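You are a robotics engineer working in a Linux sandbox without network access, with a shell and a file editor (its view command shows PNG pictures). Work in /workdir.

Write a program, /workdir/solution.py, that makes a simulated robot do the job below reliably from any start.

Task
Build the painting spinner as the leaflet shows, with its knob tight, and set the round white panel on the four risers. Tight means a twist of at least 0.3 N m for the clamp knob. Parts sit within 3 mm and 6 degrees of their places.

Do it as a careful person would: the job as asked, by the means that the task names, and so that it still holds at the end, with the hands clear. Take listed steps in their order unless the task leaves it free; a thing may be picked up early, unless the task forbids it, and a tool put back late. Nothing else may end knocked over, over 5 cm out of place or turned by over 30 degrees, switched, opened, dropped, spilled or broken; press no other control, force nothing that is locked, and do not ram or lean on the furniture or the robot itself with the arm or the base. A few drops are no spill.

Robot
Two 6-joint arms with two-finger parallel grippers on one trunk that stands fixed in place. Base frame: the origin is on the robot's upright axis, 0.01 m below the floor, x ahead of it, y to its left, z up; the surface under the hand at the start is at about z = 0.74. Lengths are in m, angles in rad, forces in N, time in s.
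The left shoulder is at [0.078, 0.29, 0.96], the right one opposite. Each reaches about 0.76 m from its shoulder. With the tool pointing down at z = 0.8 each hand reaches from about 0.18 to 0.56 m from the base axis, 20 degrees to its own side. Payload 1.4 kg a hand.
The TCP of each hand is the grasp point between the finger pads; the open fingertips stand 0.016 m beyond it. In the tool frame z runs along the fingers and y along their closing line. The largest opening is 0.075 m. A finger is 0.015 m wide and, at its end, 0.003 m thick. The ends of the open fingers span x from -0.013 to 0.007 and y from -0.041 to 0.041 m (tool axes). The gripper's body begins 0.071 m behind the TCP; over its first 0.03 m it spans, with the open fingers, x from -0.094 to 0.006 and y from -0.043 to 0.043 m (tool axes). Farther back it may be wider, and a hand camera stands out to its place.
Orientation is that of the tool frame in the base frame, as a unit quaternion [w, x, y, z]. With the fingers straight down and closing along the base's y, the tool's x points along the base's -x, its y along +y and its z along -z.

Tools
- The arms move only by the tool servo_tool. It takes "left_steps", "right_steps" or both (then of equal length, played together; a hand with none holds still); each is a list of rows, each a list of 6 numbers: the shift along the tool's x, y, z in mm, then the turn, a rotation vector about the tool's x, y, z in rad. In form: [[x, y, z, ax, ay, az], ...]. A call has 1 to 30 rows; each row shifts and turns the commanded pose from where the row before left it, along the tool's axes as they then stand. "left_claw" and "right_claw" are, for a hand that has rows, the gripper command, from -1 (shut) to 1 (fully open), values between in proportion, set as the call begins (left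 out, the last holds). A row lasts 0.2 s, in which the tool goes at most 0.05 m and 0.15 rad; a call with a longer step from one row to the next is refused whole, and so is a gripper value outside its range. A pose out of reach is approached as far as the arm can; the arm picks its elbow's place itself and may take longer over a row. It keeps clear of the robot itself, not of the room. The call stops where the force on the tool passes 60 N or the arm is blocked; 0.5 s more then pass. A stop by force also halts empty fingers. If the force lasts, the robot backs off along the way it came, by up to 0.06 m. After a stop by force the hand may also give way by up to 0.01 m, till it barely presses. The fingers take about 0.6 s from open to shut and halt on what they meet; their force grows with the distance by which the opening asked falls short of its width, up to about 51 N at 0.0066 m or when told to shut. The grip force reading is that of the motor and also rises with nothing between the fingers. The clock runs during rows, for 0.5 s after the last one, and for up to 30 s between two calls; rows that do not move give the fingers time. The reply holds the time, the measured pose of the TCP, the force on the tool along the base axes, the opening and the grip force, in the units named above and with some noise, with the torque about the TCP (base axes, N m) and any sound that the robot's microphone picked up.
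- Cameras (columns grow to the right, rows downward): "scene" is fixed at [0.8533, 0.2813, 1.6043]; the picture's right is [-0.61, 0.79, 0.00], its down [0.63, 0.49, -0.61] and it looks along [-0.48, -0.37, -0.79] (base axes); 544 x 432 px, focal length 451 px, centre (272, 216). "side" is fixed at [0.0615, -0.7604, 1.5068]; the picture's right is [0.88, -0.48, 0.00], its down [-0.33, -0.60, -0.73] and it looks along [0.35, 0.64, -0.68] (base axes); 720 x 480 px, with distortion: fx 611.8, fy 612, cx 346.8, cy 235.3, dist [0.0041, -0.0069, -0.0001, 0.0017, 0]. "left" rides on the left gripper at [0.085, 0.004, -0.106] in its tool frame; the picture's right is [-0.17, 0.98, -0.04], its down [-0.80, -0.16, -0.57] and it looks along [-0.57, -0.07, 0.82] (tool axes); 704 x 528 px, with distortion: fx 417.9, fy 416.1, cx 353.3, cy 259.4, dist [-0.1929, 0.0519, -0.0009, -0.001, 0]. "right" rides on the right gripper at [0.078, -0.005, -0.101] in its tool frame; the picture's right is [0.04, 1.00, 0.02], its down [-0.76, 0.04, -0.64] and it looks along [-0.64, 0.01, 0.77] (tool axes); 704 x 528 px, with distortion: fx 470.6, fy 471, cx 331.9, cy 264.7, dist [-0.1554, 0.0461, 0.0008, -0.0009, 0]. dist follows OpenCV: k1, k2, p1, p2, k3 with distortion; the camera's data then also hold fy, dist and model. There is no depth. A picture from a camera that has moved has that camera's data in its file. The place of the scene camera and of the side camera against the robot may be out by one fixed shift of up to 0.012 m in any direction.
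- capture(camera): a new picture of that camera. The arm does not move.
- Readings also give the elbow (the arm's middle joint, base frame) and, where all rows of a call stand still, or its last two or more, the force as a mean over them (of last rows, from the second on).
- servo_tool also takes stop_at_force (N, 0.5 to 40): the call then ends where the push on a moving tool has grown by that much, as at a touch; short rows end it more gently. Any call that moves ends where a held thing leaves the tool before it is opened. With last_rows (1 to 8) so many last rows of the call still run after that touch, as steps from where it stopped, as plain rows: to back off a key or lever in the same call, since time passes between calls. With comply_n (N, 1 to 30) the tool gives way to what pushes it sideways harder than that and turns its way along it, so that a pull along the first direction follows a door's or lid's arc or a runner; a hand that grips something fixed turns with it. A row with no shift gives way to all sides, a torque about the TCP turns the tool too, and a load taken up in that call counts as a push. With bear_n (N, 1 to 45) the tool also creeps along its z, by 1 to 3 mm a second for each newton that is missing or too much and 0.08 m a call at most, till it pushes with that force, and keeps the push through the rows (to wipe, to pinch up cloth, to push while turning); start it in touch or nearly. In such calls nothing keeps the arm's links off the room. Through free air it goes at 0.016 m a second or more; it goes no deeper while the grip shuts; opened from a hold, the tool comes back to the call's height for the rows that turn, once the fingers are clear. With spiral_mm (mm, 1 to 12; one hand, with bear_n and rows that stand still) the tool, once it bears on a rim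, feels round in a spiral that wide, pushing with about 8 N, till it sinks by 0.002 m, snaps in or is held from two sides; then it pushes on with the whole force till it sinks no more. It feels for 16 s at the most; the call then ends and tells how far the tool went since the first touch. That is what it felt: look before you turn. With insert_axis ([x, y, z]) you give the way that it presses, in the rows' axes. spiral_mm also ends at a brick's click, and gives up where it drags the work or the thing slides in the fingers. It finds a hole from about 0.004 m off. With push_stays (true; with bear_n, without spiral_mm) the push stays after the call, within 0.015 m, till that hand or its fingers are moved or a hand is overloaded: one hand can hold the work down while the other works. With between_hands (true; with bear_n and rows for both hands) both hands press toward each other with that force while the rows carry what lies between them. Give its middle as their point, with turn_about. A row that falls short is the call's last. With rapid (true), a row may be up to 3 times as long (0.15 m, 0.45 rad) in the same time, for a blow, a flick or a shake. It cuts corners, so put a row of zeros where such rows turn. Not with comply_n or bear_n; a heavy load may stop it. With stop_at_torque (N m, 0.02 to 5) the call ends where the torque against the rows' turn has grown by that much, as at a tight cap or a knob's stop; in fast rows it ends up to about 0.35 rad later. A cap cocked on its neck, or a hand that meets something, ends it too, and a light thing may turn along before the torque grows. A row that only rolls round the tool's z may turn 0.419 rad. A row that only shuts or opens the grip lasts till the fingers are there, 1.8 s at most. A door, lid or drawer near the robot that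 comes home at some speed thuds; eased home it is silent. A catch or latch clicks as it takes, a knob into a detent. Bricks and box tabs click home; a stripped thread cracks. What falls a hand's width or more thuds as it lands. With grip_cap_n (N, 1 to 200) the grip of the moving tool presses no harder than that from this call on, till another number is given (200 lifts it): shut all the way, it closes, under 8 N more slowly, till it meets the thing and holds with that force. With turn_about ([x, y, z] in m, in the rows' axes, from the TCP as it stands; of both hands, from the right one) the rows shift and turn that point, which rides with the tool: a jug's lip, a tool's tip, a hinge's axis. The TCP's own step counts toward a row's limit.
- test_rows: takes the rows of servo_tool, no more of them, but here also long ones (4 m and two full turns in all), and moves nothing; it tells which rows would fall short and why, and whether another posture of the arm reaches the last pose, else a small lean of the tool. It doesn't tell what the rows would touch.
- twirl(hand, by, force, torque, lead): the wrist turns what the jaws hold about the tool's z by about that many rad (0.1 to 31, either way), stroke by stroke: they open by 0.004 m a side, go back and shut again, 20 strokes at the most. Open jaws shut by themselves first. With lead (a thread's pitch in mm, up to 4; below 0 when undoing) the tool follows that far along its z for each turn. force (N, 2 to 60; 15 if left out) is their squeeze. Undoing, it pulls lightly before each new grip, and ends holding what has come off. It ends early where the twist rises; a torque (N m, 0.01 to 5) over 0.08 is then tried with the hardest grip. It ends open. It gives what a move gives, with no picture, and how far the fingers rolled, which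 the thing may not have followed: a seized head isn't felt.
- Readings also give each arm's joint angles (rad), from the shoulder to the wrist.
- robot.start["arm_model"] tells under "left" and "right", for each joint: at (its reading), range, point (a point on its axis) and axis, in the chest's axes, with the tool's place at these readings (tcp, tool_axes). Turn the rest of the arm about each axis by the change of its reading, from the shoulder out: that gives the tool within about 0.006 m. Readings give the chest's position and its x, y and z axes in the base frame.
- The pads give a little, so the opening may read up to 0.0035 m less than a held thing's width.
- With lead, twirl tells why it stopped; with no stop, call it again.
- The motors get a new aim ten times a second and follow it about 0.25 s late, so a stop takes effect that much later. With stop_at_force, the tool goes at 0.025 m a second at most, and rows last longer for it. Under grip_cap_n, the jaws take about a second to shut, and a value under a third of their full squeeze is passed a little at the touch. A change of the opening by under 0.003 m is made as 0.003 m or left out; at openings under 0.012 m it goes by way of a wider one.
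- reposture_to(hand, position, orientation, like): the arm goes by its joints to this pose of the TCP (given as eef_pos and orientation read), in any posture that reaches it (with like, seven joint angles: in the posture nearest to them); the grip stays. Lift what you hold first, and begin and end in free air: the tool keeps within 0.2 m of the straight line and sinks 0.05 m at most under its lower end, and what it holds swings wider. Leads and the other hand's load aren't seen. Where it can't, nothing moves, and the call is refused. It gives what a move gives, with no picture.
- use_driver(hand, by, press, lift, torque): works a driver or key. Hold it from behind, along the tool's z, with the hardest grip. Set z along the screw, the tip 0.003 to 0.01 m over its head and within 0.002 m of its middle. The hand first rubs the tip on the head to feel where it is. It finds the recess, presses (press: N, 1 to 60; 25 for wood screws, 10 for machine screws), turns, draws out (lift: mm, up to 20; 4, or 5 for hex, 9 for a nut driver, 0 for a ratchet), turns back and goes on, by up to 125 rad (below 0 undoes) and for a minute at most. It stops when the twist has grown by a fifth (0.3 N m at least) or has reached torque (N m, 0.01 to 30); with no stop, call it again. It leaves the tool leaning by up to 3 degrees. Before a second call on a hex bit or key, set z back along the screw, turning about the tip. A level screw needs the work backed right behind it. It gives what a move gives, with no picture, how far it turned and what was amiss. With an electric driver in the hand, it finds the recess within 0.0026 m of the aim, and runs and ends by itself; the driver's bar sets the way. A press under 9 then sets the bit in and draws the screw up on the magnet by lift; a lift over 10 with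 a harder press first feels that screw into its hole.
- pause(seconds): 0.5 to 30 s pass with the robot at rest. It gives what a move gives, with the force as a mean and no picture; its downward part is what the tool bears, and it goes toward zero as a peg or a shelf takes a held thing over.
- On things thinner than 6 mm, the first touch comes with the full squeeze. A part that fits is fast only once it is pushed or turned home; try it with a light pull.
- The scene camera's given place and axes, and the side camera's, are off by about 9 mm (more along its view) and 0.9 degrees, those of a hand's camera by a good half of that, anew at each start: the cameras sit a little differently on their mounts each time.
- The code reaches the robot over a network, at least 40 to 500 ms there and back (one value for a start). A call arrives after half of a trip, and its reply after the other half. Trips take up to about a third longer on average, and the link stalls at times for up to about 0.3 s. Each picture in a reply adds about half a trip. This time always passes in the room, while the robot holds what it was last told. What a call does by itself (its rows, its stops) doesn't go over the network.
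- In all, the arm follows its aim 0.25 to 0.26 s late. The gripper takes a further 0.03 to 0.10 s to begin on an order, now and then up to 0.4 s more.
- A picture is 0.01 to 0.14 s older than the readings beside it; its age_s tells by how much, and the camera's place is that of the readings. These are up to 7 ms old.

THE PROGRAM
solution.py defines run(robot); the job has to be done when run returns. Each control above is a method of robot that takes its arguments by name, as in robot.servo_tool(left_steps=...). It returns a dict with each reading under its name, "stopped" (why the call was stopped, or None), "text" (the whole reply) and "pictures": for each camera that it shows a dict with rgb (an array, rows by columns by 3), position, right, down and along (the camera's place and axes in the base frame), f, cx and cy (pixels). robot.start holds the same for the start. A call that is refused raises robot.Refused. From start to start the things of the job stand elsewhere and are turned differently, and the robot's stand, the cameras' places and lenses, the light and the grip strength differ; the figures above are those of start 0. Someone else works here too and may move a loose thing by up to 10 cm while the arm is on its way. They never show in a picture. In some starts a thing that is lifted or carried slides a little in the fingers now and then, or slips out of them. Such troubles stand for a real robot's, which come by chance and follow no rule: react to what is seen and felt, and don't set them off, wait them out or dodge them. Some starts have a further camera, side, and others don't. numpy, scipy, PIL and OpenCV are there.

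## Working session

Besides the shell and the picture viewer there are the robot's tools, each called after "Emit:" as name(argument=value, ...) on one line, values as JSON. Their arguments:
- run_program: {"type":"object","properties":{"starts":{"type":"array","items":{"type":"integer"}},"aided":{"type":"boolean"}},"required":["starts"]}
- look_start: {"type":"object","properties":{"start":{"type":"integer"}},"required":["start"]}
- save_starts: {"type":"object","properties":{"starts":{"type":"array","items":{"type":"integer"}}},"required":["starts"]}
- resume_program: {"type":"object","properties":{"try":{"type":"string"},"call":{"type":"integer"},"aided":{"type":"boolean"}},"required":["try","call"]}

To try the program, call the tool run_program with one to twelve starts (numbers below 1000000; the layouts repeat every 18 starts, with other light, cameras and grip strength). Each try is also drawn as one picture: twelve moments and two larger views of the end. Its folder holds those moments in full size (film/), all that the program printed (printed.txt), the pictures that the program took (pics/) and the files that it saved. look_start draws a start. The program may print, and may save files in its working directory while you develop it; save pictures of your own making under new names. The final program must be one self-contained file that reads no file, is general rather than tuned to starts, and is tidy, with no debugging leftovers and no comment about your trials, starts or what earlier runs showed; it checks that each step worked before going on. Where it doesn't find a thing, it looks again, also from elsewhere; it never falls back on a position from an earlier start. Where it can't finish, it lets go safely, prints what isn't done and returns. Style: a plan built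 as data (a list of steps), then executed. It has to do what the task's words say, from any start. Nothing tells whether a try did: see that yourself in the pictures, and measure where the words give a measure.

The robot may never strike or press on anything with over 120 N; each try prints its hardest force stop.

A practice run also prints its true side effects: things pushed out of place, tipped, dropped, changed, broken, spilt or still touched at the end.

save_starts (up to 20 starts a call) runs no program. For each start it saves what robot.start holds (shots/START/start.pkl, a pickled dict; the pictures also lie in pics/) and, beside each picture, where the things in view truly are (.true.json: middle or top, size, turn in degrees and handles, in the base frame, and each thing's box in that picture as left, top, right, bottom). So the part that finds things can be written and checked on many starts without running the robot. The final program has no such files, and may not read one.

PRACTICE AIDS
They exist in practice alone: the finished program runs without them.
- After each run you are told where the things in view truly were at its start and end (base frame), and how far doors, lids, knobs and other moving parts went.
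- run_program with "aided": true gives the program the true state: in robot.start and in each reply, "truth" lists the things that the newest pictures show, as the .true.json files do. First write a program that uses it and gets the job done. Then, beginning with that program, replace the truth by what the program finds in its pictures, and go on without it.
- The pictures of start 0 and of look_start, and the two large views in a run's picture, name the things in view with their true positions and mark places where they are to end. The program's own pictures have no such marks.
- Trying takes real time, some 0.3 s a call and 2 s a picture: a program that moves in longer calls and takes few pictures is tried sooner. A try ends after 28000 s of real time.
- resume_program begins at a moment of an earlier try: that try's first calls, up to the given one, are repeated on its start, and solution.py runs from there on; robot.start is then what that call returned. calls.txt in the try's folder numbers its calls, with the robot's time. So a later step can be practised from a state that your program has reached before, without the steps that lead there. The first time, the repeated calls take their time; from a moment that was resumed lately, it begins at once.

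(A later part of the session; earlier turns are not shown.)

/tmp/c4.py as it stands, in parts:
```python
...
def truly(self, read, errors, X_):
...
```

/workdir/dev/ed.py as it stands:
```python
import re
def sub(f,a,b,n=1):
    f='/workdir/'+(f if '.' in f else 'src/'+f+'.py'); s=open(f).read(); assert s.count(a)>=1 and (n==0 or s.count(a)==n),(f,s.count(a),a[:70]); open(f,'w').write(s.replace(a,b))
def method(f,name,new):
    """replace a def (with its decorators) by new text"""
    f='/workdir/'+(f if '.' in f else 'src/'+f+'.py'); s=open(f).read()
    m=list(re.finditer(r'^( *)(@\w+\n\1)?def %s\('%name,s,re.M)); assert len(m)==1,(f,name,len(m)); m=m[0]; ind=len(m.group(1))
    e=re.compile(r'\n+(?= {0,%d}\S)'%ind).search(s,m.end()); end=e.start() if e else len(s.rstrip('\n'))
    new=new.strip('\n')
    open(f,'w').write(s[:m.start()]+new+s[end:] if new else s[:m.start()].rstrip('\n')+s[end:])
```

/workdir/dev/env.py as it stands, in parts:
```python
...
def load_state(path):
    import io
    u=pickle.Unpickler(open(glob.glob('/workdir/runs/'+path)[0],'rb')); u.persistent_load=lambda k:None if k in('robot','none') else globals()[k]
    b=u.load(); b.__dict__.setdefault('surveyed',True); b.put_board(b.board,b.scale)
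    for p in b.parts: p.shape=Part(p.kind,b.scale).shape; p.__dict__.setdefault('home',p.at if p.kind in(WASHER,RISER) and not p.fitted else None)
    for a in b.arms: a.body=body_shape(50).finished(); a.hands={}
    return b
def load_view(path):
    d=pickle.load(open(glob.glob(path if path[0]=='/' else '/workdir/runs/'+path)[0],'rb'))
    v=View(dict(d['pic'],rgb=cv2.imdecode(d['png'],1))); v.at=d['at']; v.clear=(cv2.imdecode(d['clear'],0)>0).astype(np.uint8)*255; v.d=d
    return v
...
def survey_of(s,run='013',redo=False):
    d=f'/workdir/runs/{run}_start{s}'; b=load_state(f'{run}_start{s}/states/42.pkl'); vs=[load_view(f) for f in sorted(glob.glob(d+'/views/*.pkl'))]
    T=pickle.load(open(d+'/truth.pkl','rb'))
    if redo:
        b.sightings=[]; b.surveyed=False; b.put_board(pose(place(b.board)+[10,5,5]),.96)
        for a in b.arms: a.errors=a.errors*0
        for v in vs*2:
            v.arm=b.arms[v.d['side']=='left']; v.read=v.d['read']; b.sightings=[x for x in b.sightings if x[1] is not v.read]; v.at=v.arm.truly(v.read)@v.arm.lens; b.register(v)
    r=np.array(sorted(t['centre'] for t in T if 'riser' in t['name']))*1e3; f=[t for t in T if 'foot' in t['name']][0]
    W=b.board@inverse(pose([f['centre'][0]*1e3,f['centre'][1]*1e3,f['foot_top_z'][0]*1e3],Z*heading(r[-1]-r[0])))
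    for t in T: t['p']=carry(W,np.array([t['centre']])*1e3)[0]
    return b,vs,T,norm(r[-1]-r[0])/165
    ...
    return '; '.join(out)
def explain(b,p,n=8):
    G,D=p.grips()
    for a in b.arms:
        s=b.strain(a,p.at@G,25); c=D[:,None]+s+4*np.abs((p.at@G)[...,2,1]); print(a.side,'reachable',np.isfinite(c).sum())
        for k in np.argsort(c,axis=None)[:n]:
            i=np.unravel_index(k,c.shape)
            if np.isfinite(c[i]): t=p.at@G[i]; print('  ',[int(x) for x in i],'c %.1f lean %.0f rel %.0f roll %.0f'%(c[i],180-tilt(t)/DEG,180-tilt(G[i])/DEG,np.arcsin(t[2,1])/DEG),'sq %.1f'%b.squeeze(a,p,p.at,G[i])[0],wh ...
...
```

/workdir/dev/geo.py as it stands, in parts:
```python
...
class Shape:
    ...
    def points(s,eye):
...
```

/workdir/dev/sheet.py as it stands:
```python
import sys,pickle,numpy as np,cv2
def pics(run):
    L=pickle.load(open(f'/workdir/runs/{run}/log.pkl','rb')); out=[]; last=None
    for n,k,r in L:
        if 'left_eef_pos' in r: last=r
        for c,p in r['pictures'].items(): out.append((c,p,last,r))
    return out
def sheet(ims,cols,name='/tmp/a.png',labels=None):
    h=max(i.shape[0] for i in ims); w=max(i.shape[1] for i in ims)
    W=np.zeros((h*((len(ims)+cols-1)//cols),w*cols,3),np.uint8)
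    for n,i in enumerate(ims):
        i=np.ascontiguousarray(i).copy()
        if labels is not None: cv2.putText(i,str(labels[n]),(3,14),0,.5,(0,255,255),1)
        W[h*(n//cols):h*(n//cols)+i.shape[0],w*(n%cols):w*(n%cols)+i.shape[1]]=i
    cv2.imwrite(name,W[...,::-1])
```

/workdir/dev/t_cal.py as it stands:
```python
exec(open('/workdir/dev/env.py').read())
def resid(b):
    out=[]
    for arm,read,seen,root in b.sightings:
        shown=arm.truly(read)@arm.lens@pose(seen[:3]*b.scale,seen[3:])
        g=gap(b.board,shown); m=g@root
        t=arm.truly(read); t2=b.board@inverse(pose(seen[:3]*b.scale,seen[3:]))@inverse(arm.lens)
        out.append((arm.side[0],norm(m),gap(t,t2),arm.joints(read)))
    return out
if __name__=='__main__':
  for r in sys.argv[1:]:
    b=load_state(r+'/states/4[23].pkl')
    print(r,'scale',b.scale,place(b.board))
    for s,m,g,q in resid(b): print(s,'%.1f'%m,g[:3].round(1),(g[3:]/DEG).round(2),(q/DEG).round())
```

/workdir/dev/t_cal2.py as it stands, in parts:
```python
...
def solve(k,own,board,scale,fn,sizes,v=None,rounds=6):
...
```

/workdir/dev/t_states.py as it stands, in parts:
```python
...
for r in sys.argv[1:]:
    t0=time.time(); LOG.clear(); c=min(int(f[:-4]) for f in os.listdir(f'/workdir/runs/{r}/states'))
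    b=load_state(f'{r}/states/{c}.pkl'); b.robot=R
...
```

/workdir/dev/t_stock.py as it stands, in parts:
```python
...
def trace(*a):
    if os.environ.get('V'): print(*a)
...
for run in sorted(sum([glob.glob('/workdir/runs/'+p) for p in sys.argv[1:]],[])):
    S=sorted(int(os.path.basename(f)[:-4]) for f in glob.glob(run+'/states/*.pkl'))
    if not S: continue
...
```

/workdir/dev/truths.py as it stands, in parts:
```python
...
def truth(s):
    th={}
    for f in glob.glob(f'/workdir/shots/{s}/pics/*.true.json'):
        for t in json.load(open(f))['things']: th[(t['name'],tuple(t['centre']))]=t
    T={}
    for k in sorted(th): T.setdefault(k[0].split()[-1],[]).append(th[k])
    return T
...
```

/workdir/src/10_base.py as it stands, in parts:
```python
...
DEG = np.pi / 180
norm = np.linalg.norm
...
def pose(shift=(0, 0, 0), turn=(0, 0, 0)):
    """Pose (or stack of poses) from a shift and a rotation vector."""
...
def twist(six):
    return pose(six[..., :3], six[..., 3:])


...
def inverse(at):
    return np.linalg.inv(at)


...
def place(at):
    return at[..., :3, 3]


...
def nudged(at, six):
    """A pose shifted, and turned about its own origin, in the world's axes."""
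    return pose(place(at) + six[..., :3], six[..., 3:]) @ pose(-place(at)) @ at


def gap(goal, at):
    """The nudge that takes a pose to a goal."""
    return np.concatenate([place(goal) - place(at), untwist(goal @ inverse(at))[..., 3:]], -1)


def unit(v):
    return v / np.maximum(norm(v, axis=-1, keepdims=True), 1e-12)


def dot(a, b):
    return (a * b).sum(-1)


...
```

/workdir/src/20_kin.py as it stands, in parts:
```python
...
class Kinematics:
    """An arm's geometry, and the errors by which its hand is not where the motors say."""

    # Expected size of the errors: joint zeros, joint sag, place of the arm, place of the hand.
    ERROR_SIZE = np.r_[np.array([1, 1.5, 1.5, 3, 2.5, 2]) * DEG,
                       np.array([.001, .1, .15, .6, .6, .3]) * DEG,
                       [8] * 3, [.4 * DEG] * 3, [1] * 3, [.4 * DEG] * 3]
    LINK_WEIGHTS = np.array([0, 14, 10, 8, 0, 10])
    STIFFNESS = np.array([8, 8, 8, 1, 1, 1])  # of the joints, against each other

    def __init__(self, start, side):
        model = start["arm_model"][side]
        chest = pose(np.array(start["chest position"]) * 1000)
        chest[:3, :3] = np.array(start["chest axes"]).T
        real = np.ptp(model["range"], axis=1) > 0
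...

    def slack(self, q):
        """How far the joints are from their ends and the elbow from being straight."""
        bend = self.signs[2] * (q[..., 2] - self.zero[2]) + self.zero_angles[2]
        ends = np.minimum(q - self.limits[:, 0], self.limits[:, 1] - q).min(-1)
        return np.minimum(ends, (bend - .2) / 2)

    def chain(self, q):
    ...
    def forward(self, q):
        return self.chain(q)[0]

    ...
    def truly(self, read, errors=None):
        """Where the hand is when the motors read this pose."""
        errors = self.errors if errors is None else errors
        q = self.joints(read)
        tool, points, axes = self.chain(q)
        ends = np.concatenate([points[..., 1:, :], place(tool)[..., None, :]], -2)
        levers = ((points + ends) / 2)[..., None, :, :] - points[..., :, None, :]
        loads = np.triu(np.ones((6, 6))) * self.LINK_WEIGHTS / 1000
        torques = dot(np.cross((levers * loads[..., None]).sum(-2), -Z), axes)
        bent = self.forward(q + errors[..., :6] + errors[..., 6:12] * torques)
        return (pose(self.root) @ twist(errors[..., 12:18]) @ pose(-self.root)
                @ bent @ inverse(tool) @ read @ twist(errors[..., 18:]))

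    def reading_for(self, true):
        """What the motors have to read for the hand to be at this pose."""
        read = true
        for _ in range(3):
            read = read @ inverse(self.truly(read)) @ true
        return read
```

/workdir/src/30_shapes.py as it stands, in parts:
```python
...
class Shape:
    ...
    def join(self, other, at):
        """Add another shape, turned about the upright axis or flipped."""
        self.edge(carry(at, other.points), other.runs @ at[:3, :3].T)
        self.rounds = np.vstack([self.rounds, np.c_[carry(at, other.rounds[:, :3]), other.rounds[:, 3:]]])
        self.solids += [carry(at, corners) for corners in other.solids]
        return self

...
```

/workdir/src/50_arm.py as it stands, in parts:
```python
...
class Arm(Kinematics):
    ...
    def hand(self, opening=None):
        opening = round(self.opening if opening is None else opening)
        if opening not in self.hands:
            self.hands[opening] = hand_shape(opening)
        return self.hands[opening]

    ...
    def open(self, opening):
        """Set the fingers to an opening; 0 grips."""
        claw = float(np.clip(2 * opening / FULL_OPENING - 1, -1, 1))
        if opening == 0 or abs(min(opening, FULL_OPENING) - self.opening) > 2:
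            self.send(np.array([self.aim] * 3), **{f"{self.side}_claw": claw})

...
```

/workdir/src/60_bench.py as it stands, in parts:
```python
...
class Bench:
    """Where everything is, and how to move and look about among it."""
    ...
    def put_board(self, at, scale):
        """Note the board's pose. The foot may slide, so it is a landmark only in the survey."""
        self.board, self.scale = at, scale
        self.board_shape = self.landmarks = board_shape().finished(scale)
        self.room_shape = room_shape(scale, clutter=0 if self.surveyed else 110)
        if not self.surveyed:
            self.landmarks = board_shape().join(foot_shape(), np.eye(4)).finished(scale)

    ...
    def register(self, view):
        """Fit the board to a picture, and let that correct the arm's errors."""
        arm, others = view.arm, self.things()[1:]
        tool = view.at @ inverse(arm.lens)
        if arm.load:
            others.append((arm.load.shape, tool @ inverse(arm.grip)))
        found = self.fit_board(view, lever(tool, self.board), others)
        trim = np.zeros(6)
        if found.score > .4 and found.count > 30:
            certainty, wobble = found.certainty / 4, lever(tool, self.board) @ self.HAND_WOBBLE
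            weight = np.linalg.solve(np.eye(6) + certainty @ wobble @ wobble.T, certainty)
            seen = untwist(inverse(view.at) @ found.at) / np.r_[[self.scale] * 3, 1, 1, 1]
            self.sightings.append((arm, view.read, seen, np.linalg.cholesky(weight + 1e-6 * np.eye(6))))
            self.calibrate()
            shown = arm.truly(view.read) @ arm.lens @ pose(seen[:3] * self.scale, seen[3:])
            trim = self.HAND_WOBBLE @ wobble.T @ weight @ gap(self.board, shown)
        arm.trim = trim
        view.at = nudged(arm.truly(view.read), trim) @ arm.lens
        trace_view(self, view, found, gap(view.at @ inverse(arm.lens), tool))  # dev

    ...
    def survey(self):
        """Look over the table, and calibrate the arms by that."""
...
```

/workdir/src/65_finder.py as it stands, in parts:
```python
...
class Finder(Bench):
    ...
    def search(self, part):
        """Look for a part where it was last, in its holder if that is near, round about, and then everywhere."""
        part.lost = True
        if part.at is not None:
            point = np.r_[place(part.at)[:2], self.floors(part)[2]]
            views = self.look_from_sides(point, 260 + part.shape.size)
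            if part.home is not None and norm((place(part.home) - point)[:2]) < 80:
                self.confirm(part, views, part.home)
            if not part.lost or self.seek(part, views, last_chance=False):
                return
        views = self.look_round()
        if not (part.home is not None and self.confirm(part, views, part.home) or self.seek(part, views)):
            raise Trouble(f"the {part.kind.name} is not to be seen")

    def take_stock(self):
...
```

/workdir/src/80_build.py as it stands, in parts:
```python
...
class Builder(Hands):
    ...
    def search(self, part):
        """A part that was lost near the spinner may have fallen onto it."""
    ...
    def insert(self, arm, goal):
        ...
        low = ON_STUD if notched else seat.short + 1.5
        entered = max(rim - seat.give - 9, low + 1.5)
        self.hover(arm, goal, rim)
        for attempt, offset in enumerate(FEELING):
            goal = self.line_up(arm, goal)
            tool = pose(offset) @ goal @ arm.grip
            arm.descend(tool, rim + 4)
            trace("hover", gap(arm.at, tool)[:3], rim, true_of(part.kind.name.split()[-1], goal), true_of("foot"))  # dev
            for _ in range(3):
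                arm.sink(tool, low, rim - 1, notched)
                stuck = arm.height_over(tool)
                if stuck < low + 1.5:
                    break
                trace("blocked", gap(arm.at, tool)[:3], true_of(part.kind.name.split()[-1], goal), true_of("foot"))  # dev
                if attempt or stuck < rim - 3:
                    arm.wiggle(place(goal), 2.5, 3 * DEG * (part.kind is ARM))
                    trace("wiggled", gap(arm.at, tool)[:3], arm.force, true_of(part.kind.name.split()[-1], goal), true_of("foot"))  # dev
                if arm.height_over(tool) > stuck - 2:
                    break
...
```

```bash
cd /workdir && cat > /tmp/e.py <<'EOF'
exec(open('/workdir/dev/ed.py').read())
sub('20_kin','''    # Expected size of the errors: joint zeros, joint sag, place of the arm, place of the hand.
''','''    # Expected size of the errors: joint zeros, joint sag, place of the arm, place of the hand, swerve at full stretch.
''')
sub('20_kin','''[8] * 3, [.4 * DEG] * 3, [1] * 3, [.4 * DEG] * 3]''','''[10] * 3, [.5 * DEG] * 3, [1] * 3, [.4 * DEG] * 3, 2 * DEG]
    ELBOW_PLAY = .13  # the most that the elbow makes up for''')
sub('20_kin','''    def slack(self, q):
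        """How far the joints are from their ends and the elbow from being straight."""
        bend = self.signs[2] * (q[..., 2] - self.zero[2]) + self.zero_angles[2]
        ends = np.minimum(q - self.limits[:, 0], self.limits[:, 1] - q).min(-1)
        return np.minimum(ends, (bend - .2) / 2)
''','''    def bend(self, q):
        return self.signs[2] * (q[..., 2] - self.zero[2]) + self.zero_angles[2]

    def slack(self, q):
        """How far the joints are from their ends and the elbow from being straight."""
        ends = np.minimum(q - self.limits[:, 0], self.limits[:, 1] - q).min(-1)
        return np.minimum(ends, (self.bend(q) - .2) / 2)
''')
sub('20_kin','''        """Where the hand is when the motors read this pose."""''','''        """Where the hand is when the motors read this pose. The error in the arm's place fades at full stretch."""''')
sub('20_kin','''        bent = self.forward(q + errors[..., :6] + errors[..., 6:12] * torques)
        return (pose(self.root) @ twist(errors[..., 12:18]) @ pose(-self.root)
                @ bent @ inverse(tool) @ read @ twist(errors[..., 18:]))
''','''        bent = self.forward(q + errors[..., :6] + errors[..., 6:12] * torques)
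        stretch = dot(errors[..., 12:15], unit(points[..., 3, :] - points[..., 1, :]))
        play = self.ELBOW_PLAY * self.lengths[0] * np.sin(self.bend(q).clip(.2) / 2)
        share = (1 + (stretch / play)[..., None] ** 6) ** (-1 / 6)
        moved = share * errors[..., 12:18] + (1 - share) * errors[..., 24:] * np.eye(6)[5]
        return (pose(self.root) @ twist(moved) @ pose(-self.root)
                @ bent @ inverse(tool) @ read @ twist(errors[..., 18:24]))
''')
sub('20_kin','''        for _ in range(3):
            read = read @ inverse(self.truly(read)) @ true
        return read''','''        for _ in range(8):
            before, read = read, read @ inverse(self.truly(read)) @ true
            if np.abs(read - before).max() < .3:
                break
        return read''')
method('60_bench','calibrate','''
    def explain(self, values, sizes, rounds):
        """Refine the arms' errors and the change of the board, given in units of their sizes; tells the misfit too."""
        for done in range(rounds):
            trials = (values + np.vstack([0 * values, 1e-3 * np.eye(len(values))]))[:, None] * sizes
            boards, scales, misses = nudged(self.board, trials[..., -7:-1]), self.scale + trials[..., -1:], []
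            for arm, errors in zip(self.arms, np.split(trials[..., :-7], 2, -1)):
                own = [sighting[1:] for sighting in self.sightings if sighting[0] is arm]
                if own:
                    read, seen, root = map(np.array, zip(*own))
                    shown = arm.truly(read, errors) @ arm.lens @ pose(seen[:, :3] * scales, seen[:, 3:])
                    misses.append(np.einsum("tni,nij->tnj", gap(boards, shown), root))
            misses = np.concatenate(misses, 1)
            doubts = 1 + dot(misses[0], misses[0]) / 25
            misfit = 25 * np.log(doubts).sum() + values @ values
            misses = (misses / np.sqrt(doubts)[:, None] if done else misses).reshape(len(trials), -1)
            slopes = (misses[1:] - misses[0]) / 1e-3
            values = values - np.linalg.solve(slopes @ slopes.T + np.eye(len(values)), slopes @ misses[0] + values)
        return misfit, values

    def calibrate(self, guesses=((0, 0),), rounds=3):
        """Find the arms' errors, the board's pose and the kit's scale that explain all sightings.

        Each guess is a further shift ahead of the two arms to start from.
        """
        count = len(Arm.ERROR_SIZE)
        sizes = np.r_[Arm.ERROR_SIZE, Arm.ERROR_SIZE, self.BOARD_DOUBT * (1e-4 if self.surveyed else 1)]
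        starts = np.r_[self.arms[0].errors, self.arms[1].errors, np.zeros(7)] + np.zeros((len(guesses), 1))
        starts[:, [12, count + 12]] += guesses
        _, values = min((self.explain(start / sizes, sizes, rounds) for start in starts), key=lambda result: result[0])
        self.arms[0].errors, self.arms[1].errors, change = np.split(values * sizes, [count, 2 * count])
        self.put_board(nudged(self.board, change[:6]), self.scale + change[6])
''')
sub('60_bench','''        views = self.look_round()
        for view in views:
            self.sightings =''','''        views = self.look_round()
        self.calibrate(((0, 0), (15, 0), (-15, 0), (0, 15), (0, -15)), 10)
        for view in views:
            self.sightings =''')
sub('dev/env.py',"    for a in b.arms: a.body=","    for a in b.arms: a.errors=np.r_[a.errors,0][:25]; a.body=")
sub('dev/env.py',"def explain(","def explain_(")
EOF
python /tmp/e.py; grep -n "def explain\|\.explain" src/*.py | head; grep -n "STATE" dev/harness.py | cut -c1-220
cat > dev/t_survey.py <<'EOF'
__name__='x'
exec(open('/workdir/dev/t_cal.py').read())
def trace_view(*a): pass
D=[x for x in pickle.load(open('/workdir/runs/046_start220/field.pkl','rb')) if x[2]]
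R=np.array([x[1] for x in D]); P=np.array([x[2][0]['centre'] for x in D])*1e3
for r in sys.argv[1:]:
    d=f'/workdir/runs/{r}'; first=min(int(os.path.basename(f)[:-4]) for f in glob.glob(d+'/states/*.pkl'))
    b=load_state(f'{r}/states/{first}.pkl'); vs=[load_view(f) for f in sorted(glob.glob(d+'/views/*.pkl'))[:19]]
    old=place(b.board).copy(); t0=time.process_time()
    b.sightings=[]; b.parts=[]; b.surveyed=False; b.put_board(pose(place(b.board)+[10,5,5]),.96)
    for a in b.arms: a.errors=a.errors*0; a.trim=np.zeros(6)
    def look_round():
        for v in vs:
            v.arm=b.arms[v.d['side']=='left']; v.read=v.d['read']; v.at=v.arm.truly(v.read)@v.arm.lens; b.register(v)
        return vs
    b.look_round=look_round; b.find_board=lambda:None; Bench.survey(b)
    T=[t for t in pickle.load(open(d+'/truth.pkl','rb')) if 'foot' in t['name']][0]; true=np.r_[T['centre'][:2],T['foot_top_z'][0]]*1e3
    m=np.array([x[1] for x in resid(b)])
    line=f'{r} L{int(r[9:])%18:2d} n{len(m)} rms %.1f max %.1f'%(np.sqrt((m**2).mean()),m.max())+f' old {(old-true).round()} new {(place(b.board)-true).round()} '+' '.join(str(a.errors[12:15].round())+'%.1f'%(a.errors[24]/DEG) for a in b.arms)+' %.0fs'%(time.process_time()-t0)
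    if '220' in r:
        t=b.arms[1].truly(R); A=np.concatenate([t[:,:3,:3],np.broadcast_to(np.eye(3),(len(t),3,3)),np.cross(Z,place(t))[...,None]],2).reshape(-1,7); y=(P-place(t)).ravel()
        res=(y-A@np.linalg.lstsq(A,y,rcond=None)[0]).reshape(-1,3); line+=' field rms %.1f max %.1f'%(res.std(),norm(res,axis=1).max())+' inv %.2f'%np.abs(b.arms[1].reading_for(t)-R).max()
    print(line,flush=True)
EOF
(OMP_NUM_THREADS=1 timeout 570 python dev/t_survey.py 045_start{220,216,217,218,219,221,222,224} > /tmp/o0 2>&1 & OMP_NUM_THREADS=1 timeout 570 python dev/t_survey.py 043_start{202,205,207,209,195} 033_start166 045_start{225,228,230,232} > /tmp/o1 2>&1; wait); cat /tmp/o0 /tmp/o1
```

```text
src/60_bench.py:217:    def explain(self, values, sizes, rounds):
src/60_bench.py:245:        _, values = min((self.explain(start / sizes, sizes, rounds) for start in starts), key=lambda result: result[0])
69:    b=restore(robot,STATE); n=getattr(b,'done',0)
Traceback (most recent call last):
  File "/workdir/dev/t_survey.py", line 17, in <module>
    T=[t for t in pickle.load(open(d+'/truth.pkl','rb')) if 'foot' in t['name']][0]; true=np.r_[T['centre'][:2],T['foot_top_z'][0]]*1e3
                              ~~~~^^^^^^^^^^^^^^^^^^^^^
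FileNotFoundError: [Errno 2] No such file or directory: '/workdir/runs/045_start220/truth.pkl'
Traceback (most recent call last):
  File "/workdir/dev/t_survey.py", line 17, in <module>
    T=[t for t in pickle.load(open(d+'/truth.pkl','rb')) if 'foot' in t['name']][0]; true=np.r_[T['centre'][:2],T['foot_top_z'][0]]*1e3
                              ~~~~^^^^^^^^^^^^^^^^^^^^^
FileNotFoundError: [Errno 2] No such file or directory: '/workdir/runs/043_start202/truth.pkl'
```

```bash
cd /workdir && python - <<'EOF'
exec(open('/workdir/dev/ed.py').read())
sub('dev/t_survey.py',"T=[t for t in pickle.load(open(d+'/truth.pkl','rb')) if 'foot' in t['name']][0]; true=np.r_[T['centre'][:2],T['foot_top_z'][0]]*1e3","import re; true=np.array(re.search(r'fo\\((\\S+) (\\S+) (\\S+)',open(d+'/trace.txt').read()).groups(),float)-43.6*b.scale*Z")
EOF
(OMP_NUM_THREADS=1 timeout 570 python dev/t_survey.py 045_start{220,216,217,218,219,221,222,224} > /tmp/o0 2>&1 & OMP_NUM_THREADS=1 timeout 570 python dev/t_survey.py 043_start{202,205,207,209,195} 033_start166 045_start{225,228,230,232} > /tmp/o1 2>&1; wait); cat /tmp/o0 /tmp/o1
```

```text
045_start220 L 4 n18 rms 1.5 max 2.1 old [-6.  7.  7.] new [3. 6. 9.] [ 4. -1.  9.]-1.1 [18.  1. -4.]-3.1 4s field rms 1.1 max 3.4 inv 0.27
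045_start216 L 0 n19 rms 1.4 max 2.4 old [11.  1.  1.] new [11.  1.  1.] [-0. -1.  2.]0.0 [ 0.  1. -2.]0.0 4s
045_start217 L 1 n19 rms 1.3 max 2.5 old [-8.  4.  4.] new [-8.  4.  4.] [ 2.  1. -1.]-0.0 [-2. -1.  1.]-0.0 4s
045_start218 L 2 n19 rms 1.5 max 2.6 old [ 9. -1.  3.] new [14.  6. 11.] [5. 8. 7.]-1.0 [6. 5. 8.]-0.1 4s
045_start219 L 3 n19 rms 1.7 max 3.3 old [1. 0. 2.] new [0. 0. 2.] [ 6.  2. -1.]-0.0 [-7. -2.  1.]-0.0 4s
045_start221 L 5 n19 rms 1.7 max 2.8 old [-2. -1.  3.] new [ 6. 14.  1.] [ 8.  8. -3.]-1.4 [ 8. 12. -3.]-0.1 5s
045_start222 L 6 n19 rms 1.3 max 2.0 old [-2. -1.  6.] new [-9. -3.  6.] [-14.   1.  -0.]-0.7 [ 3. -1. -1.]0.0 5s
045_start224 L 8 n19 rms 1.7 max 3.5 old [ 4. -5.  1.] new [ 2. -3. -1.] [ 3.  1. -3.]-0.0 [-6.  1. -3.]-1.2 5s
043_start202 L 4 n19 rms 1.6 max 3.0 old [-9.  7.  6.] new [0. 3. 4.] [-1. -1.  5.]-0.0 [19.  1. -5.]-3.1 4s
043_start205 L 7 n19 rms 1.6 max 3.1 old [8. 5. 3.] new [8. 5. 3.] [-4. -0. -0.]0.0 [4. 1. 0.]-0.0 5s
043_start207 L 9 n19 rms 1.6 max 2.8 old [ 2. -2.  2.] new [-1. -5.  1.] [ 5. -1. -2.]-0.5 [-13.  -3.  -2.]-0.3 4s
043_start209 L11 n19 rms 1.5 max 2.6 old [ 3. -2.  4.] new [-0. -1. -1.] [ 3. -2. -4.]-0.0 [-11.  -2.  -6.]-1.3 4s
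043_start195 L15 n19 rms 1.6 max 2.8 old [-9. -0.  3.] new [-12.  -0.   3.] [ 3. -1. -1.]-0.0 [-8. -2.  0.]0.3 5s
033_start166 L 4 n19 rms 1.7 max 3.5 old [-7.  7.  9.] new [2. 3. 6.] [1. 0. 6.]-0.0 [19.  1. -4.]-3.1 5s
045_start225 L 9 n19 rms 1.3 max 2.1 old [ 2. -2. -0.] new [5. 2. 1.] [12.  3.  1.]-1.5 [-12.   2.  -0.]1.1 5s
045_start228 L12 n19 rms 1.8 max 3.3 old [  4. -11.   4.] new [  4. -10.   4.] [ 1. -4. -1.]0.0 [-1.  4.  1.]-0.0 5s
045_start230 L14 n19 rms 1.5 max 2.3 old [1. 3. 4.] new [-4. -0.  2.] [-1. -1. -4.]-0.5 [-9. -4. -0.]0.0 5s
045_start232 L16 n19 rms 1.5 max 2.4 old [-0.  5.  2.] new [ 4. -1. -0.] [ 1. -5. -0.]-0.0 [11. -1. -4.]-0.3 5s
```

```bash
cd /workdir && python - <<'EOF'
exec(open('/workdir/dev/ed.py').read())
sub('60_bench','''        _, values = min((self.explain(start / sizes, sizes, rounds) for start in starts), key=lambda result: result[0])
''','''        misfits, values = zip(*(self.explain(start / sizes, sizes, rounds) for start in starts))
        values = values[np.argmin(misfits + norm(guesses, axis=1))]
        trace("  misfits", np.round(misfits)) if rounds > 3 else None  # dev
''')
sub('60_bench','''        Each guess is a further shift ahead of the two arms to start from.''','''        Each guess shifts the two arms ahead to start with, and has to fit the better the larger it is.''')
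EOF
(OMP_NUM_THREADS=1 timeout 570 python dev/t_survey.py 045_start{220,218,221,222,224} > /tmp/o0 2>&1 & OMP_NUM_THREADS=1 timeout 570 python dev/t_survey.py 043_start{207,209} 045_start{225,230,232} > /tmp/o1 2>&1; wait); cat /tmp/o0 /tmp/o1
```

```text
  misfits [ 70.  70. 275. 133.  70.]
045_start220 L 4 n18 rms 1.5 max 2.0 old [-6.  7.  7.] new [-4. -4.  6.] [-8. -2.  7.]-0.9 [18.  1. -5.]-3.4 5s field rms 1.2 max 3.8 inv 0.28
  misfits [60. 56. 61. 59. 60.]
045_start218 L 2 n19 rms 1.6 max 2.5 old [ 9. -1.  3.] new [ 9. -1.  4.] [ 0.  1. -2.]-0.0 [-0. -1.  2.]-0.0 5s
  misfits [74. 68. 74. 75. 86.]
045_start221 L 5 n19 rms 1.9 max 3.2 old [-2. -1.  3.] new [-3. -0.  3.] [-4. -2. -1.]-0.0 [ 2.  3. -0.]-0.1 5s
  misfits [52. 52. 52. 52. 52.]
045_start222 L 6 n19 rms 1.3 max 2.0 old [-2. -1.  6.] new [-9. -3.  6.] [-14.   1.  -0.]-0.7 [ 3. -1. -1.]0.0 5s
  misfits [64. 64. 66. 64. 61.]
045_start224 L 8 n19 rms 1.6 max 3.0 old [ 4. -5.  1.] new [ 6. -5.  2.] [ 6. -1.  1.]-0.0 [-1.  0.  1.]-1.6 5s
  misfits [71. 70. 70. 71. 70.]
043_start207 L 9 n19 rms 1.6 max 2.8 old [ 2. -2.  2.] new [-1. -5.  1.] [ 5. -1. -2.]-0.5 [-13.  -3.  -2.]-0.3 5s
  misfits [58. 60. 57. 58. 56.]
043_start209 L11 n19 rms 1.6 max 2.9 old [ 3. -2.  4.] new [ 7. -3.  4.] [ 9. -0. -0.]-0.0 [-1. -1.  1.]-0.7 5s
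  misfits [51. 51. 51. 51. 51.]
045_start225 L 9 n19 rms 1.3 max 2.1 old [ 2. -2. -0.] new [5. 2. 1.] [12.  3.  1.]-1.5 [-12.   2.  -0.]1.1 5s
  misfits [59. 59. 60. 59. 59.]
045_start230 L14 n19 rms 1.5 max 2.1 old [1. 3. 4.] new [0. 3. 3.] [ 5.  1. -2.]-0.0 [-7. -2.  1.]0.5 5s
  misfits [60. 60. 60. 59. 60.]
045_start232 L16 n19 rms 1.5 max 2.6 old [-0.  5.  2.] new [-1.  4.  2.] [-3. -2.  2.]-0.0 [ 3.  2. -2.]0.0 5s
```

```bash
cd /workdir && mkdir -p hist/046 && cp src/*.py hist/046/ && grep -n "washer" runs/045_start228/trace.txt | cut -c1-190 | head -50
```

```text
44:43 t62 fit#6 confirm washer sc 0.45 n502 [562.7 166.1 773.4] tilt 0.0 [-0.01  0.63 -0.03] [0.45]
455:425 t714 fetch washer plan_detour 10.89
456:425 t714 fetch washer plan_clearing 10.89
457:425 t714 take washer right 10.89 lean 55.99 56.00
459:431 t755 fit#65 confirm washer sc 0.49 n83 [563.3 166.2 773.4] tilt 0.0 [ 0.62  0.07 -0.01] [0.49]
462:441 t767 fit#66 held washer sc 0.57 n62 [562.8 165.8 795.7] tilt 1.3 [-0.89 -0.01 -0.49 -0.41 -1.57  0.58]
464:442 t770 TROUBLE put the washer on the stud the right arm stopped short: stopped in row 10 (right hand): the held thing left the tool; the commanded pose is now the measured one ['fit_pa
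479:458 t804 fit#67 confirm washer sc 0.13 n302 [557.2 170.4 773.4] tilt 0.0 [-5.53  4.91  0.01] [0.17]
480:458 t804   spot washer False [573. 191. 760.] 0.72 (np.float64(0.39), 295, 3)
481:458 t804   spot washer False [462.  66. 772.] 0.57 (np.float64(0.23), 201, 2)
482:458 t804   spot washer False [390. 224. 772.] 0.44 False
483:458 t804   spot washer False [556. 165. 772.] 0.38 False
484:458 t804   spot washer False [373.  47. 760.] 0.27 False
485:458 t804   spot washer False [758.  74. 772.] 0.22 False
486:458 t804 fit#68 found washer sc 0.53 n295 [575.9 191.3 760.4] tilt 0.0 [ True] ['wa(569 202 756 y-101 t0)']
487:458 t804 fetch washer plan_detour 20.05
488:458 t804 fetch washer plan_turning 20.05
489:458 t804 fetch washer plan_clearing 20.05
490:458 t804 fetch washer plan_drag 11.54
492:461 t838 fit#69 confirm washer sc 0.53 n100 [575.4 193.2 760.4] tilt 0.0 [-0.57  1.87 -0.01] [0.53]
501:480 t869 fit#70 confirm washer sc 0.15 n301 [558.4 171.5 773.4] tilt 0.0 [-4.29  6.09  0.01] [0.16]
502:480 t869   spot washer False [556. 168. 772.] 0.60 (np.float64(0.07), 300, 0)
503:480 t869   spot washer False [493. 202. 760.] 0.56 (np.float64(0.37), 301, 3)
504:480 t869   spot washer False [465.  66. 772.] 0.55 (np.float64(0.22), 200, 2)
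505:480 t869   spot washer False [390. 230. 772.] 0.43 (np.float64(-0.07), 81, 0)
506:480 t869   spot washer False [612. -30. 772.] 0.33 (np.float64(0.31), 236, 2)
507:480 t869   spot washer False [376.  53. 760.] 0.22 False
508:480 t869 fit#71 found washer sc 0.51 n301 [494.8 200.3 760.3] tilt 0.0 [ True] ['wa(488 210 756 y-112 t0)']
509:480 t869 fetch washer plan_detour 19.66
510:480 t869 fetch washer plan_turning 19.66
511:480 t869 fetch washer plan_clearing 19.66
512:480 t869 fetch washer plan_drag 8.15
514:483 t905 fit#72 confirm washer sc 0.55 n100 [494.3 199.7 760.3] tilt 0.0 [-0.51 -0.61 -0.01] [0.55]
522:500 t933 fit#73 confirm washer sc 0.18 n301 [556.5 171.5 773.4] tilt 0.0 [-6.21  6.02 -0.01] [0.21]
523:500 t933   spot washer False [556. 168. 772.] 0.78 (np.float64(0.12), 302, 2)
524:500 t933   spot washer False [458.  60. 772.] 0.63 (np.float64(0.18), 202, 2)
525:500 t933   spot washer False [416. 212. 760.] 0.40 (np.float64(0.36), 301, 3)
526:500 t933   spot washer False [501. -91. 772.] 0.24 (np.float64(0.19), 117, 1)
527:500 t933   spot washer False [518. -39. 772.] 0.23 (np.float64(0.48), 116, 1)
528:500 t933   spot washer False [750. -10. 772.] 0.19 (np.float64(0.55), 120, 1)
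529:500 t933 fit#74 found washer sc 0.50 n301 [416.  211.7 745.3] tilt 0.0 [ True] ['wa(409 221 741 y-106 t0)']
530:500 t933 fetch washer plan_detour 26.87
531:500 t933 fetch washer plan_turning 26.87
532:500 t933 fetch washer plan_clearing 26.87
533:500 t933 fetch washer plan_drag 11.19
535:503 t967 fit#75 confirm washer sc 0.57 n99 [416.6 211.7 745.3] tilt 0.0 [ 0.61  0.03 -0.01] [0.57]
542:518 t989   spot washer False [556. 168. 772.] 0.85 (np.float64(0.07), 101, 1)
543:518 t989   spot washer False [455.  61. 772.] 0.68 (np.float64(0.28), 201, 2)
544:518 t989   spot washer False [410. 216. 760.] 0.51 (np.float64(0.38), 303, 3)
545:518 t989   spot washer False [541. -23. 772.] 0.20 False
```

```bash
cd /workdir && cat src/65_finder.py src/90_run.py
```

```text
# ---------------------------------------------------------------- finding parts

def is_among(at, points):
    return any(norm(place(at) - point) < 20 for point in points)


class Finder(Bench):
    """Finds parts: likely spots by their colour, then their poses by their edges."""

    CELL = 3  # of the map of the table
    MAP = np.arange(-215, 270, CELL), np.arange(-560, 680, CELL)

    def tints(self, view):
        """A picture's colours against the board's, and how much there is of edges and of corners at each pixel."""
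        pixels = view.project(carry(self.board, self.scale * grid(span(140, 20), span(400, 20), [0])))
        seen = view.shows(pixels)
        logs = np.log(view.image + 10)
        grey = np.median(sample(logs, pixels[seen]) if seen.sum() > 20 else logs.reshape(-1, 3), axis=0)
        edges = norm(cv2.morphologyEx(logs, cv2.MORPH_GRADIENT, np.ones((3, 3))), axis=2)
        corners = np.sqrt(cv2.cornerMinEigenVal(logs.mean(2), 9).clip(0))
        return packed(blur(np.dstack([logs - grey, ramp(edges, .1, .4), ramp(corners, .015, .07)]), 1.5))

    def table_map(self, views, cells, solids):
        """The pictures' tints at the cells of the map, and how well each is seen past these solids."""
        total, weights = 0, 1e-6
        for view in views:
            if view.tints is None:
                view.tints = self.tints(view)
            pixels, nearness = view.project(cells), 300 / norm(cells - place(view.at), axis=1).clip(250)
            weight = sample(view.clear_of(solids, 6), pixels) / 255 * nearness ** 3
            total, weights = total + weight[:, None] * sample(view.tints, pixels), weights + weight
        size = len(self.MAP[0]), len(self.MAP[1])
        return (total.T / weights).reshape(-1, *size), weights.reshape(size).clip(0, .3) / .3

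    def contrast(self, part, colour, seen, yaw):
        """How far a patch of the part's size stands out from all its sides, at each cell."""
        reach = part.shape.corners.max(0) + 2 if part.kind is ARM else norm(part.shape.corners[:, :2], axis=1).max()
        offsets = span(np.max(reach) + 15, self.CELL)
        local = carry(rolls(Z, -yaw), grid(offsets, offsets, [0]))
        beyond = (np.abs(local) - reach)[:, :2].max(1) if part.kind is ARM else norm(local, axis=1) - reach
        side = np.round(heading(local / reach) / (90 * DEG)) % 4
        kernels = [beyond < 0] + [(beyond > 3) & (beyond < 13) & (side == i) for i in range(4)]
        both = np.dstack([colour * seen, seen]).astype(np.float32)
        sums = np.array([cv2.filter2D(both, -1, (k / k.sum()).reshape(len(offsets), -1)) for k in kernels])
        means = sums[..., 0] / (sums[..., 1] + .01)
        return (means[0] - .7 * means[1:].max(0) - .3 * means[1:].mean(0)) * sums[0, ..., 1] ** 2

    def holes(self, part, colour, seen, yaw):
        """How well an arm's row of holes shows, at each cell."""
        offsets = span(part.shape.size, self.CELL)
        local = np.abs(carry(rolls(Z, -yaw), grid(offsets, offsets, [0]))) / self.scale
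        apart = norm(local[:, None] - np.outer((0, *ARM_HOLES), X), axis=2).min(1)
        holes, wood = apart < 6, (apart > 10) & (local[:, 1] < 5)
        kernel = (holes / holes.sum() - wood / wood.sum()).reshape(len(offsets), -1)
        return cv2.filter2D(np.float32(colour * seen), -1, kernel)

    def likely_spots(self, part, views, sign, count):
        """Place, yaw in degrees and merit of the spots that show most of a sign of the part."""
        spots, solids = [], [carry(at, corners) for shape, at in self.things([part]) for corners in shape.solids]
        for floor in self.floors(part):
            top = floor - 2 + {HUB: HUB_PLATE, FOOT: 10, RISER: 20}.get(part.kind, part.height)
            cells = carry(self.board, grid(*self.MAP, [top - self.board[2, 3]]))
            higher = [corners for corners in solids if corners[:, 2].max() > top + 8]
            tints, seen = self.table_map(views, cells, higher)
            seen.flat[self.room_shape.distance(carry(inverse(self.board), cells)) < 3] = 0
            for yaw in range(0, 180, 3) if part.kind is ARM else (0,):
                merit = sign(part, part.kind.colour(Tints(*tints)), seen, yaw)
                peaks = np.flatnonzero((merit == cv2.dilate(merit, np.ones((15, 15)))) & (merit > .02))
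                spots += [(cells[i], yaw + heading(self.board[:3, 0]) / DEG, merit.flat[i]) for i in peaks]
        chosen = []
        for spot in sorted(spots, key=lambda spot: -spot[2]):
            if len(chosen) < count and all(norm((spot[0] - other[0])[:2]) > 25 for other in chosen):
                chosen.append(spot)
        return chosen

    def floors(self, part):
        """The heights at which a part may lie: on the board, on the table, and on its stand or on something low."""
        return self.board[2, 3] + self.scale * np.array([0, BOARD_LOW[2], PANEL_STAND if part.kind is PANEL else 13])

    def views_of(self, part, point, views, count=5):
        """The pictures that show most of what lies at a point."""
        ring = point + level(np.arange(12) * np.pi / 6) * part.shape.size * np.tile([.4, .9], 6)[:, None]
        worth = np.array([view.shows(view.project(ring)).mean() ** 2 / norm(place(view.at) - point) for view in views])
        return [views[i] for i in np.argsort(-worth)[:count] if worth[i] > .3 * worth.max()]

    def floors_at(self, part, point):
        """Those of the floors that there are near a point."""
        local = carry(inverse(self.board), point[None])[0] / self.scale
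        beyond = np.maximum(BOARD_LOW - local, local - BOARD_HIGH)[:2].max()
        low = np.r_[point[:2], self.board[2, 3] + 8][None]
        on_top = any(shape.distance(carry(inverse(at), low))[0] < 7 for shape, at in self.things([part]))
        return self.floors(part)[[beyond < 20, beyond > -20, on_top or part.kind is PANEL]]

    def locate(self, part, views, point, yaw, odd):
        """The part's best pose near a point, out of the usual ones or the odd ones."""
        views, others = self.views_of(part, point, views), self.things([part])
        flat, leaning = part.attitudes(yaw)
        choices = ([(part.odd_attitudes(yaw), leeway([5, 5, 2], 8), 1)] if odd else
                   [(flat, leeway([5, 5, .15], [.1, .1, 5]), 1.15), (leaning, leeway([5, 5, .5], 5), 1)])
        fits = []
        for height, (poses, freedom, favour) in product(self.floors_at(part, point), choices):
            poses = part.resting(pose(point) @ poses, height)
            guesses = scan(views[:3 if odd else 5], part.shape, poses, level_shifts(22, 2), others[:1])
            for guess in guesses[:12 if odd else 3]:
                found = fit(views, part.shape, guess, freedom, (8, 6) * odd + (4, 3, 2, 1.5), others)
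                if not any(part.shape.cuts_into(raised(found.at, 1.5), *thing) for thing in others):
                    fits.append(((found.score * favour - .2) * np.sqrt(found.count), found))
        for _, found in sorted(fits, key=lambda pair: -pair[0])[:3]:
            if not (part.kind is ARM and runs_on(views, part.shape, found, others)):
                return rescored(views, part.shape, found, others)
        return None

    def spot(self, part, views, examined):
        """The best fit of a part anywhere in some pictures, or None, and whether it leaves no doubt.

        Poor fits don't count at the points that have been examined closely.
        """
        best, most, sure = None, 0, False
        for odd, sign in product((False, True), (self.holes, self.contrast) if part.kind is ARM else (self.contrast,)):
            for point, yaw, merit in [] if sure else self.likely_spots(part, views, sign, 3 if odd else 6):
                found = merit / 2 + .65 > most and self.locate(part, views, point, yaw, odd)
                trace("  spot", part.kind.name, odd, point.round(), float(merit), found and (round(found.evidence, 2), found.count, int(found.witnesses)))  # dev
                if found and (found.evidence > .27 or not is_among(found.at, examined)):
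                    worth = found.evidence + min(merit / 2, found.evidence) + .05 * min(found.witnesses, 3)
                    if worth > most:
                        best, most, sure = found, worth, worth > .62 and found.evidence > .3 and found.witnesses >= 3
        return best, sure

    def seek(self, part, views, last_chance=True):
        """Find a part in some pictures, with a closer look at what they leave in doubt; tells whether it was found."""
        examined = []
        while True:
            found, sure = self.spot(part, views, examined)
            seen_closely = found and is_among(found.at, examined)
            if sure or seen_closely and last_chance:
                part.at, part.lost = found.at, False
                trace_fit("found", self.views_of(part, place(found.at), views)[:1], part, found, sure, [true_of(part.kind.name.split()[-1], found.at)])  # dev
                return True
            if not found or seen_closely or len(examined) > 3 * last_chance:
                return False
            examined.append(place(found.at))
            with suppress(NoWay):
                views = views + self.look_from_sides(place(found.at), 230 + part.shape.size)

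    def confirm(self, part, views, guess, reach=6):
        """See whether a part lies about where it is expected, and note exactly where; tells whether it does."""
        views, others = self.views_of(part, place(guess), views), self.in_sight([part])
        if not views:
            return False
        near, far = (scan(views, part.shape, [guess], level_shifts(most, 1), others)[0] for most in (reach, 35))
        slant = .1 if abs(guess[2, 2]) > .995 else .5
        freedom = leeway([3, 3, .1], [slant, slant, 3])
        found, rival = (best_fit(views, part.shape, starts, freedom, others, (4, 3, 2, 1.5))
                        for starts in ([near], [far, *part.lookalikes(near)]))
        trace_fit("confirm", views[:1], part, found, gap(found.at, guess)[:3], rival.score)  # dev
        least = .08 if part.kind is WASHER and len(views) == 1 else .18  # the washer is as grey as the board
        if found.score - 1 / np.sqrt(found.count + 1) < least:
            return False
        if rival.evidence > found.evidence + .1:
            if norm(place(rival.at) - place(guess)) > reach + 2:
                return False
            found = rival
        part.at, part.lost = found.at, False
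        return True

    def search(self, part):
        """Look for a part where it was last, in its holder if that is near, round about, and then everywhere."""
        part.lost = True
        if part.at is not None:
            point = np.r_[place(part.at)[:2], self.floors(part)[2]]
            views = self.look_from_sides(point, 260 + part.shape.size)
            if part.home is not None and norm((place(part.home) - point)[:2]) < 80:
                self.confirm(part, views, part.home)
            if not part.lost or self.seek(part, views, last_chance=False):
                return
        views = self.look_round()
        if not (part.home is not None and self.confirm(part, views, part.home) or self.seek(part, views)):
            raise Trouble(f"the {part.kind.name} is not to be seen")

    def take_stock(self):
        """Find the board and all parts of the kit; those that come in holders are sought there first."""
        self.parts = []
        views = self.survey()
        for kind, home in ((FOOT, 0 * Z), *((RISER, hole) for hole in RACK_HOLES), (WASHER, WASHER_PEG)):
            part = Part(kind, self.scale)
            part.home = self.board @ pose(self.scale * home + part.height / 2 * Z)
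            self.parts.append(part)
            self.confirm(part, views, part.home)
        self.parts += [Part(kind, self.scale) for kind in (PANEL, KNOB, SHIELD, BEARING, ARM, ARM, HUB, COLLAR)]
        for part in sorted(self.parts, key=lambda part: part.kind is WASHER):
            if part.lost:
                self.seek(part, views)


# ---------------------------------------------------------------- the job

PLAN = [
    ("find the parts", Builder.take_stock),
    ("put the spacer collar on the spindle", Builder.fit_part, COLLAR),
    ("put the ball bearing on the collar", Builder.fit_part, BEARING),
    ("put the drip shield on the bearing", Builder.fit_part, SHIELD),
    ("put the hub on the spindle", Builder.fit_part, HUB),
    ("lay an arm in the hub, notch up", Builder.fit_part, ARM),
    ("lay the other arm across it, notch down", Builder.fit_part, ARM),
    ("put the washer on the stud", Builder.fit_part, WASHER),
    ("screw the clamp knob tight", Builder.screw_on_knob),
    *[(f"set riser {number} in its arm's middle hole", Builder.fit_part, RISER) for number in (1, 2, 3, 4)],
    ("see that all four risers stand", Builder.check_risers),
    ("lay the panel on the risers", Builder.lay_panel),
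]
ATTEMPTS = 9


def carry_out(builder, words, action, *arguments):
    """Do one step, trying again after trouble; tells whether it was done."""
    builder.unrest = 0.
    for attempt in range(ATTEMPTS):
        try:
            if attempt:
                builder.recover()
            action(builder, *arguments)
            return True
        except (Trouble, builder.robot.Refused) as trouble:
            trace("TROUBLE", words, trouble, [f.name for f in _tb.extract_tb(trouble.__traceback__)][1:])  # dev
            checkpoint(builder, "trouble")  # dev
            print(f"Could not yet {words}: {trouble}")
    return False


def run(robot):
    robot = _Robot(robot)  # dev
    if STATE: return resume(robot)  # dev
    builder, steps = Builder(robot), list(PLAN)
    while steps and carry_out(builder, *steps[0]):
        steps.pop(0)
        builder.done = len(PLAN) - len(steps); checkpoint(builder, PLAN[builder.done - 1][0])  # dev
    builder.finish()
    print("Not done: " + "; ".join(step[0] for step in steps) if steps else "The spinner is built.")
```

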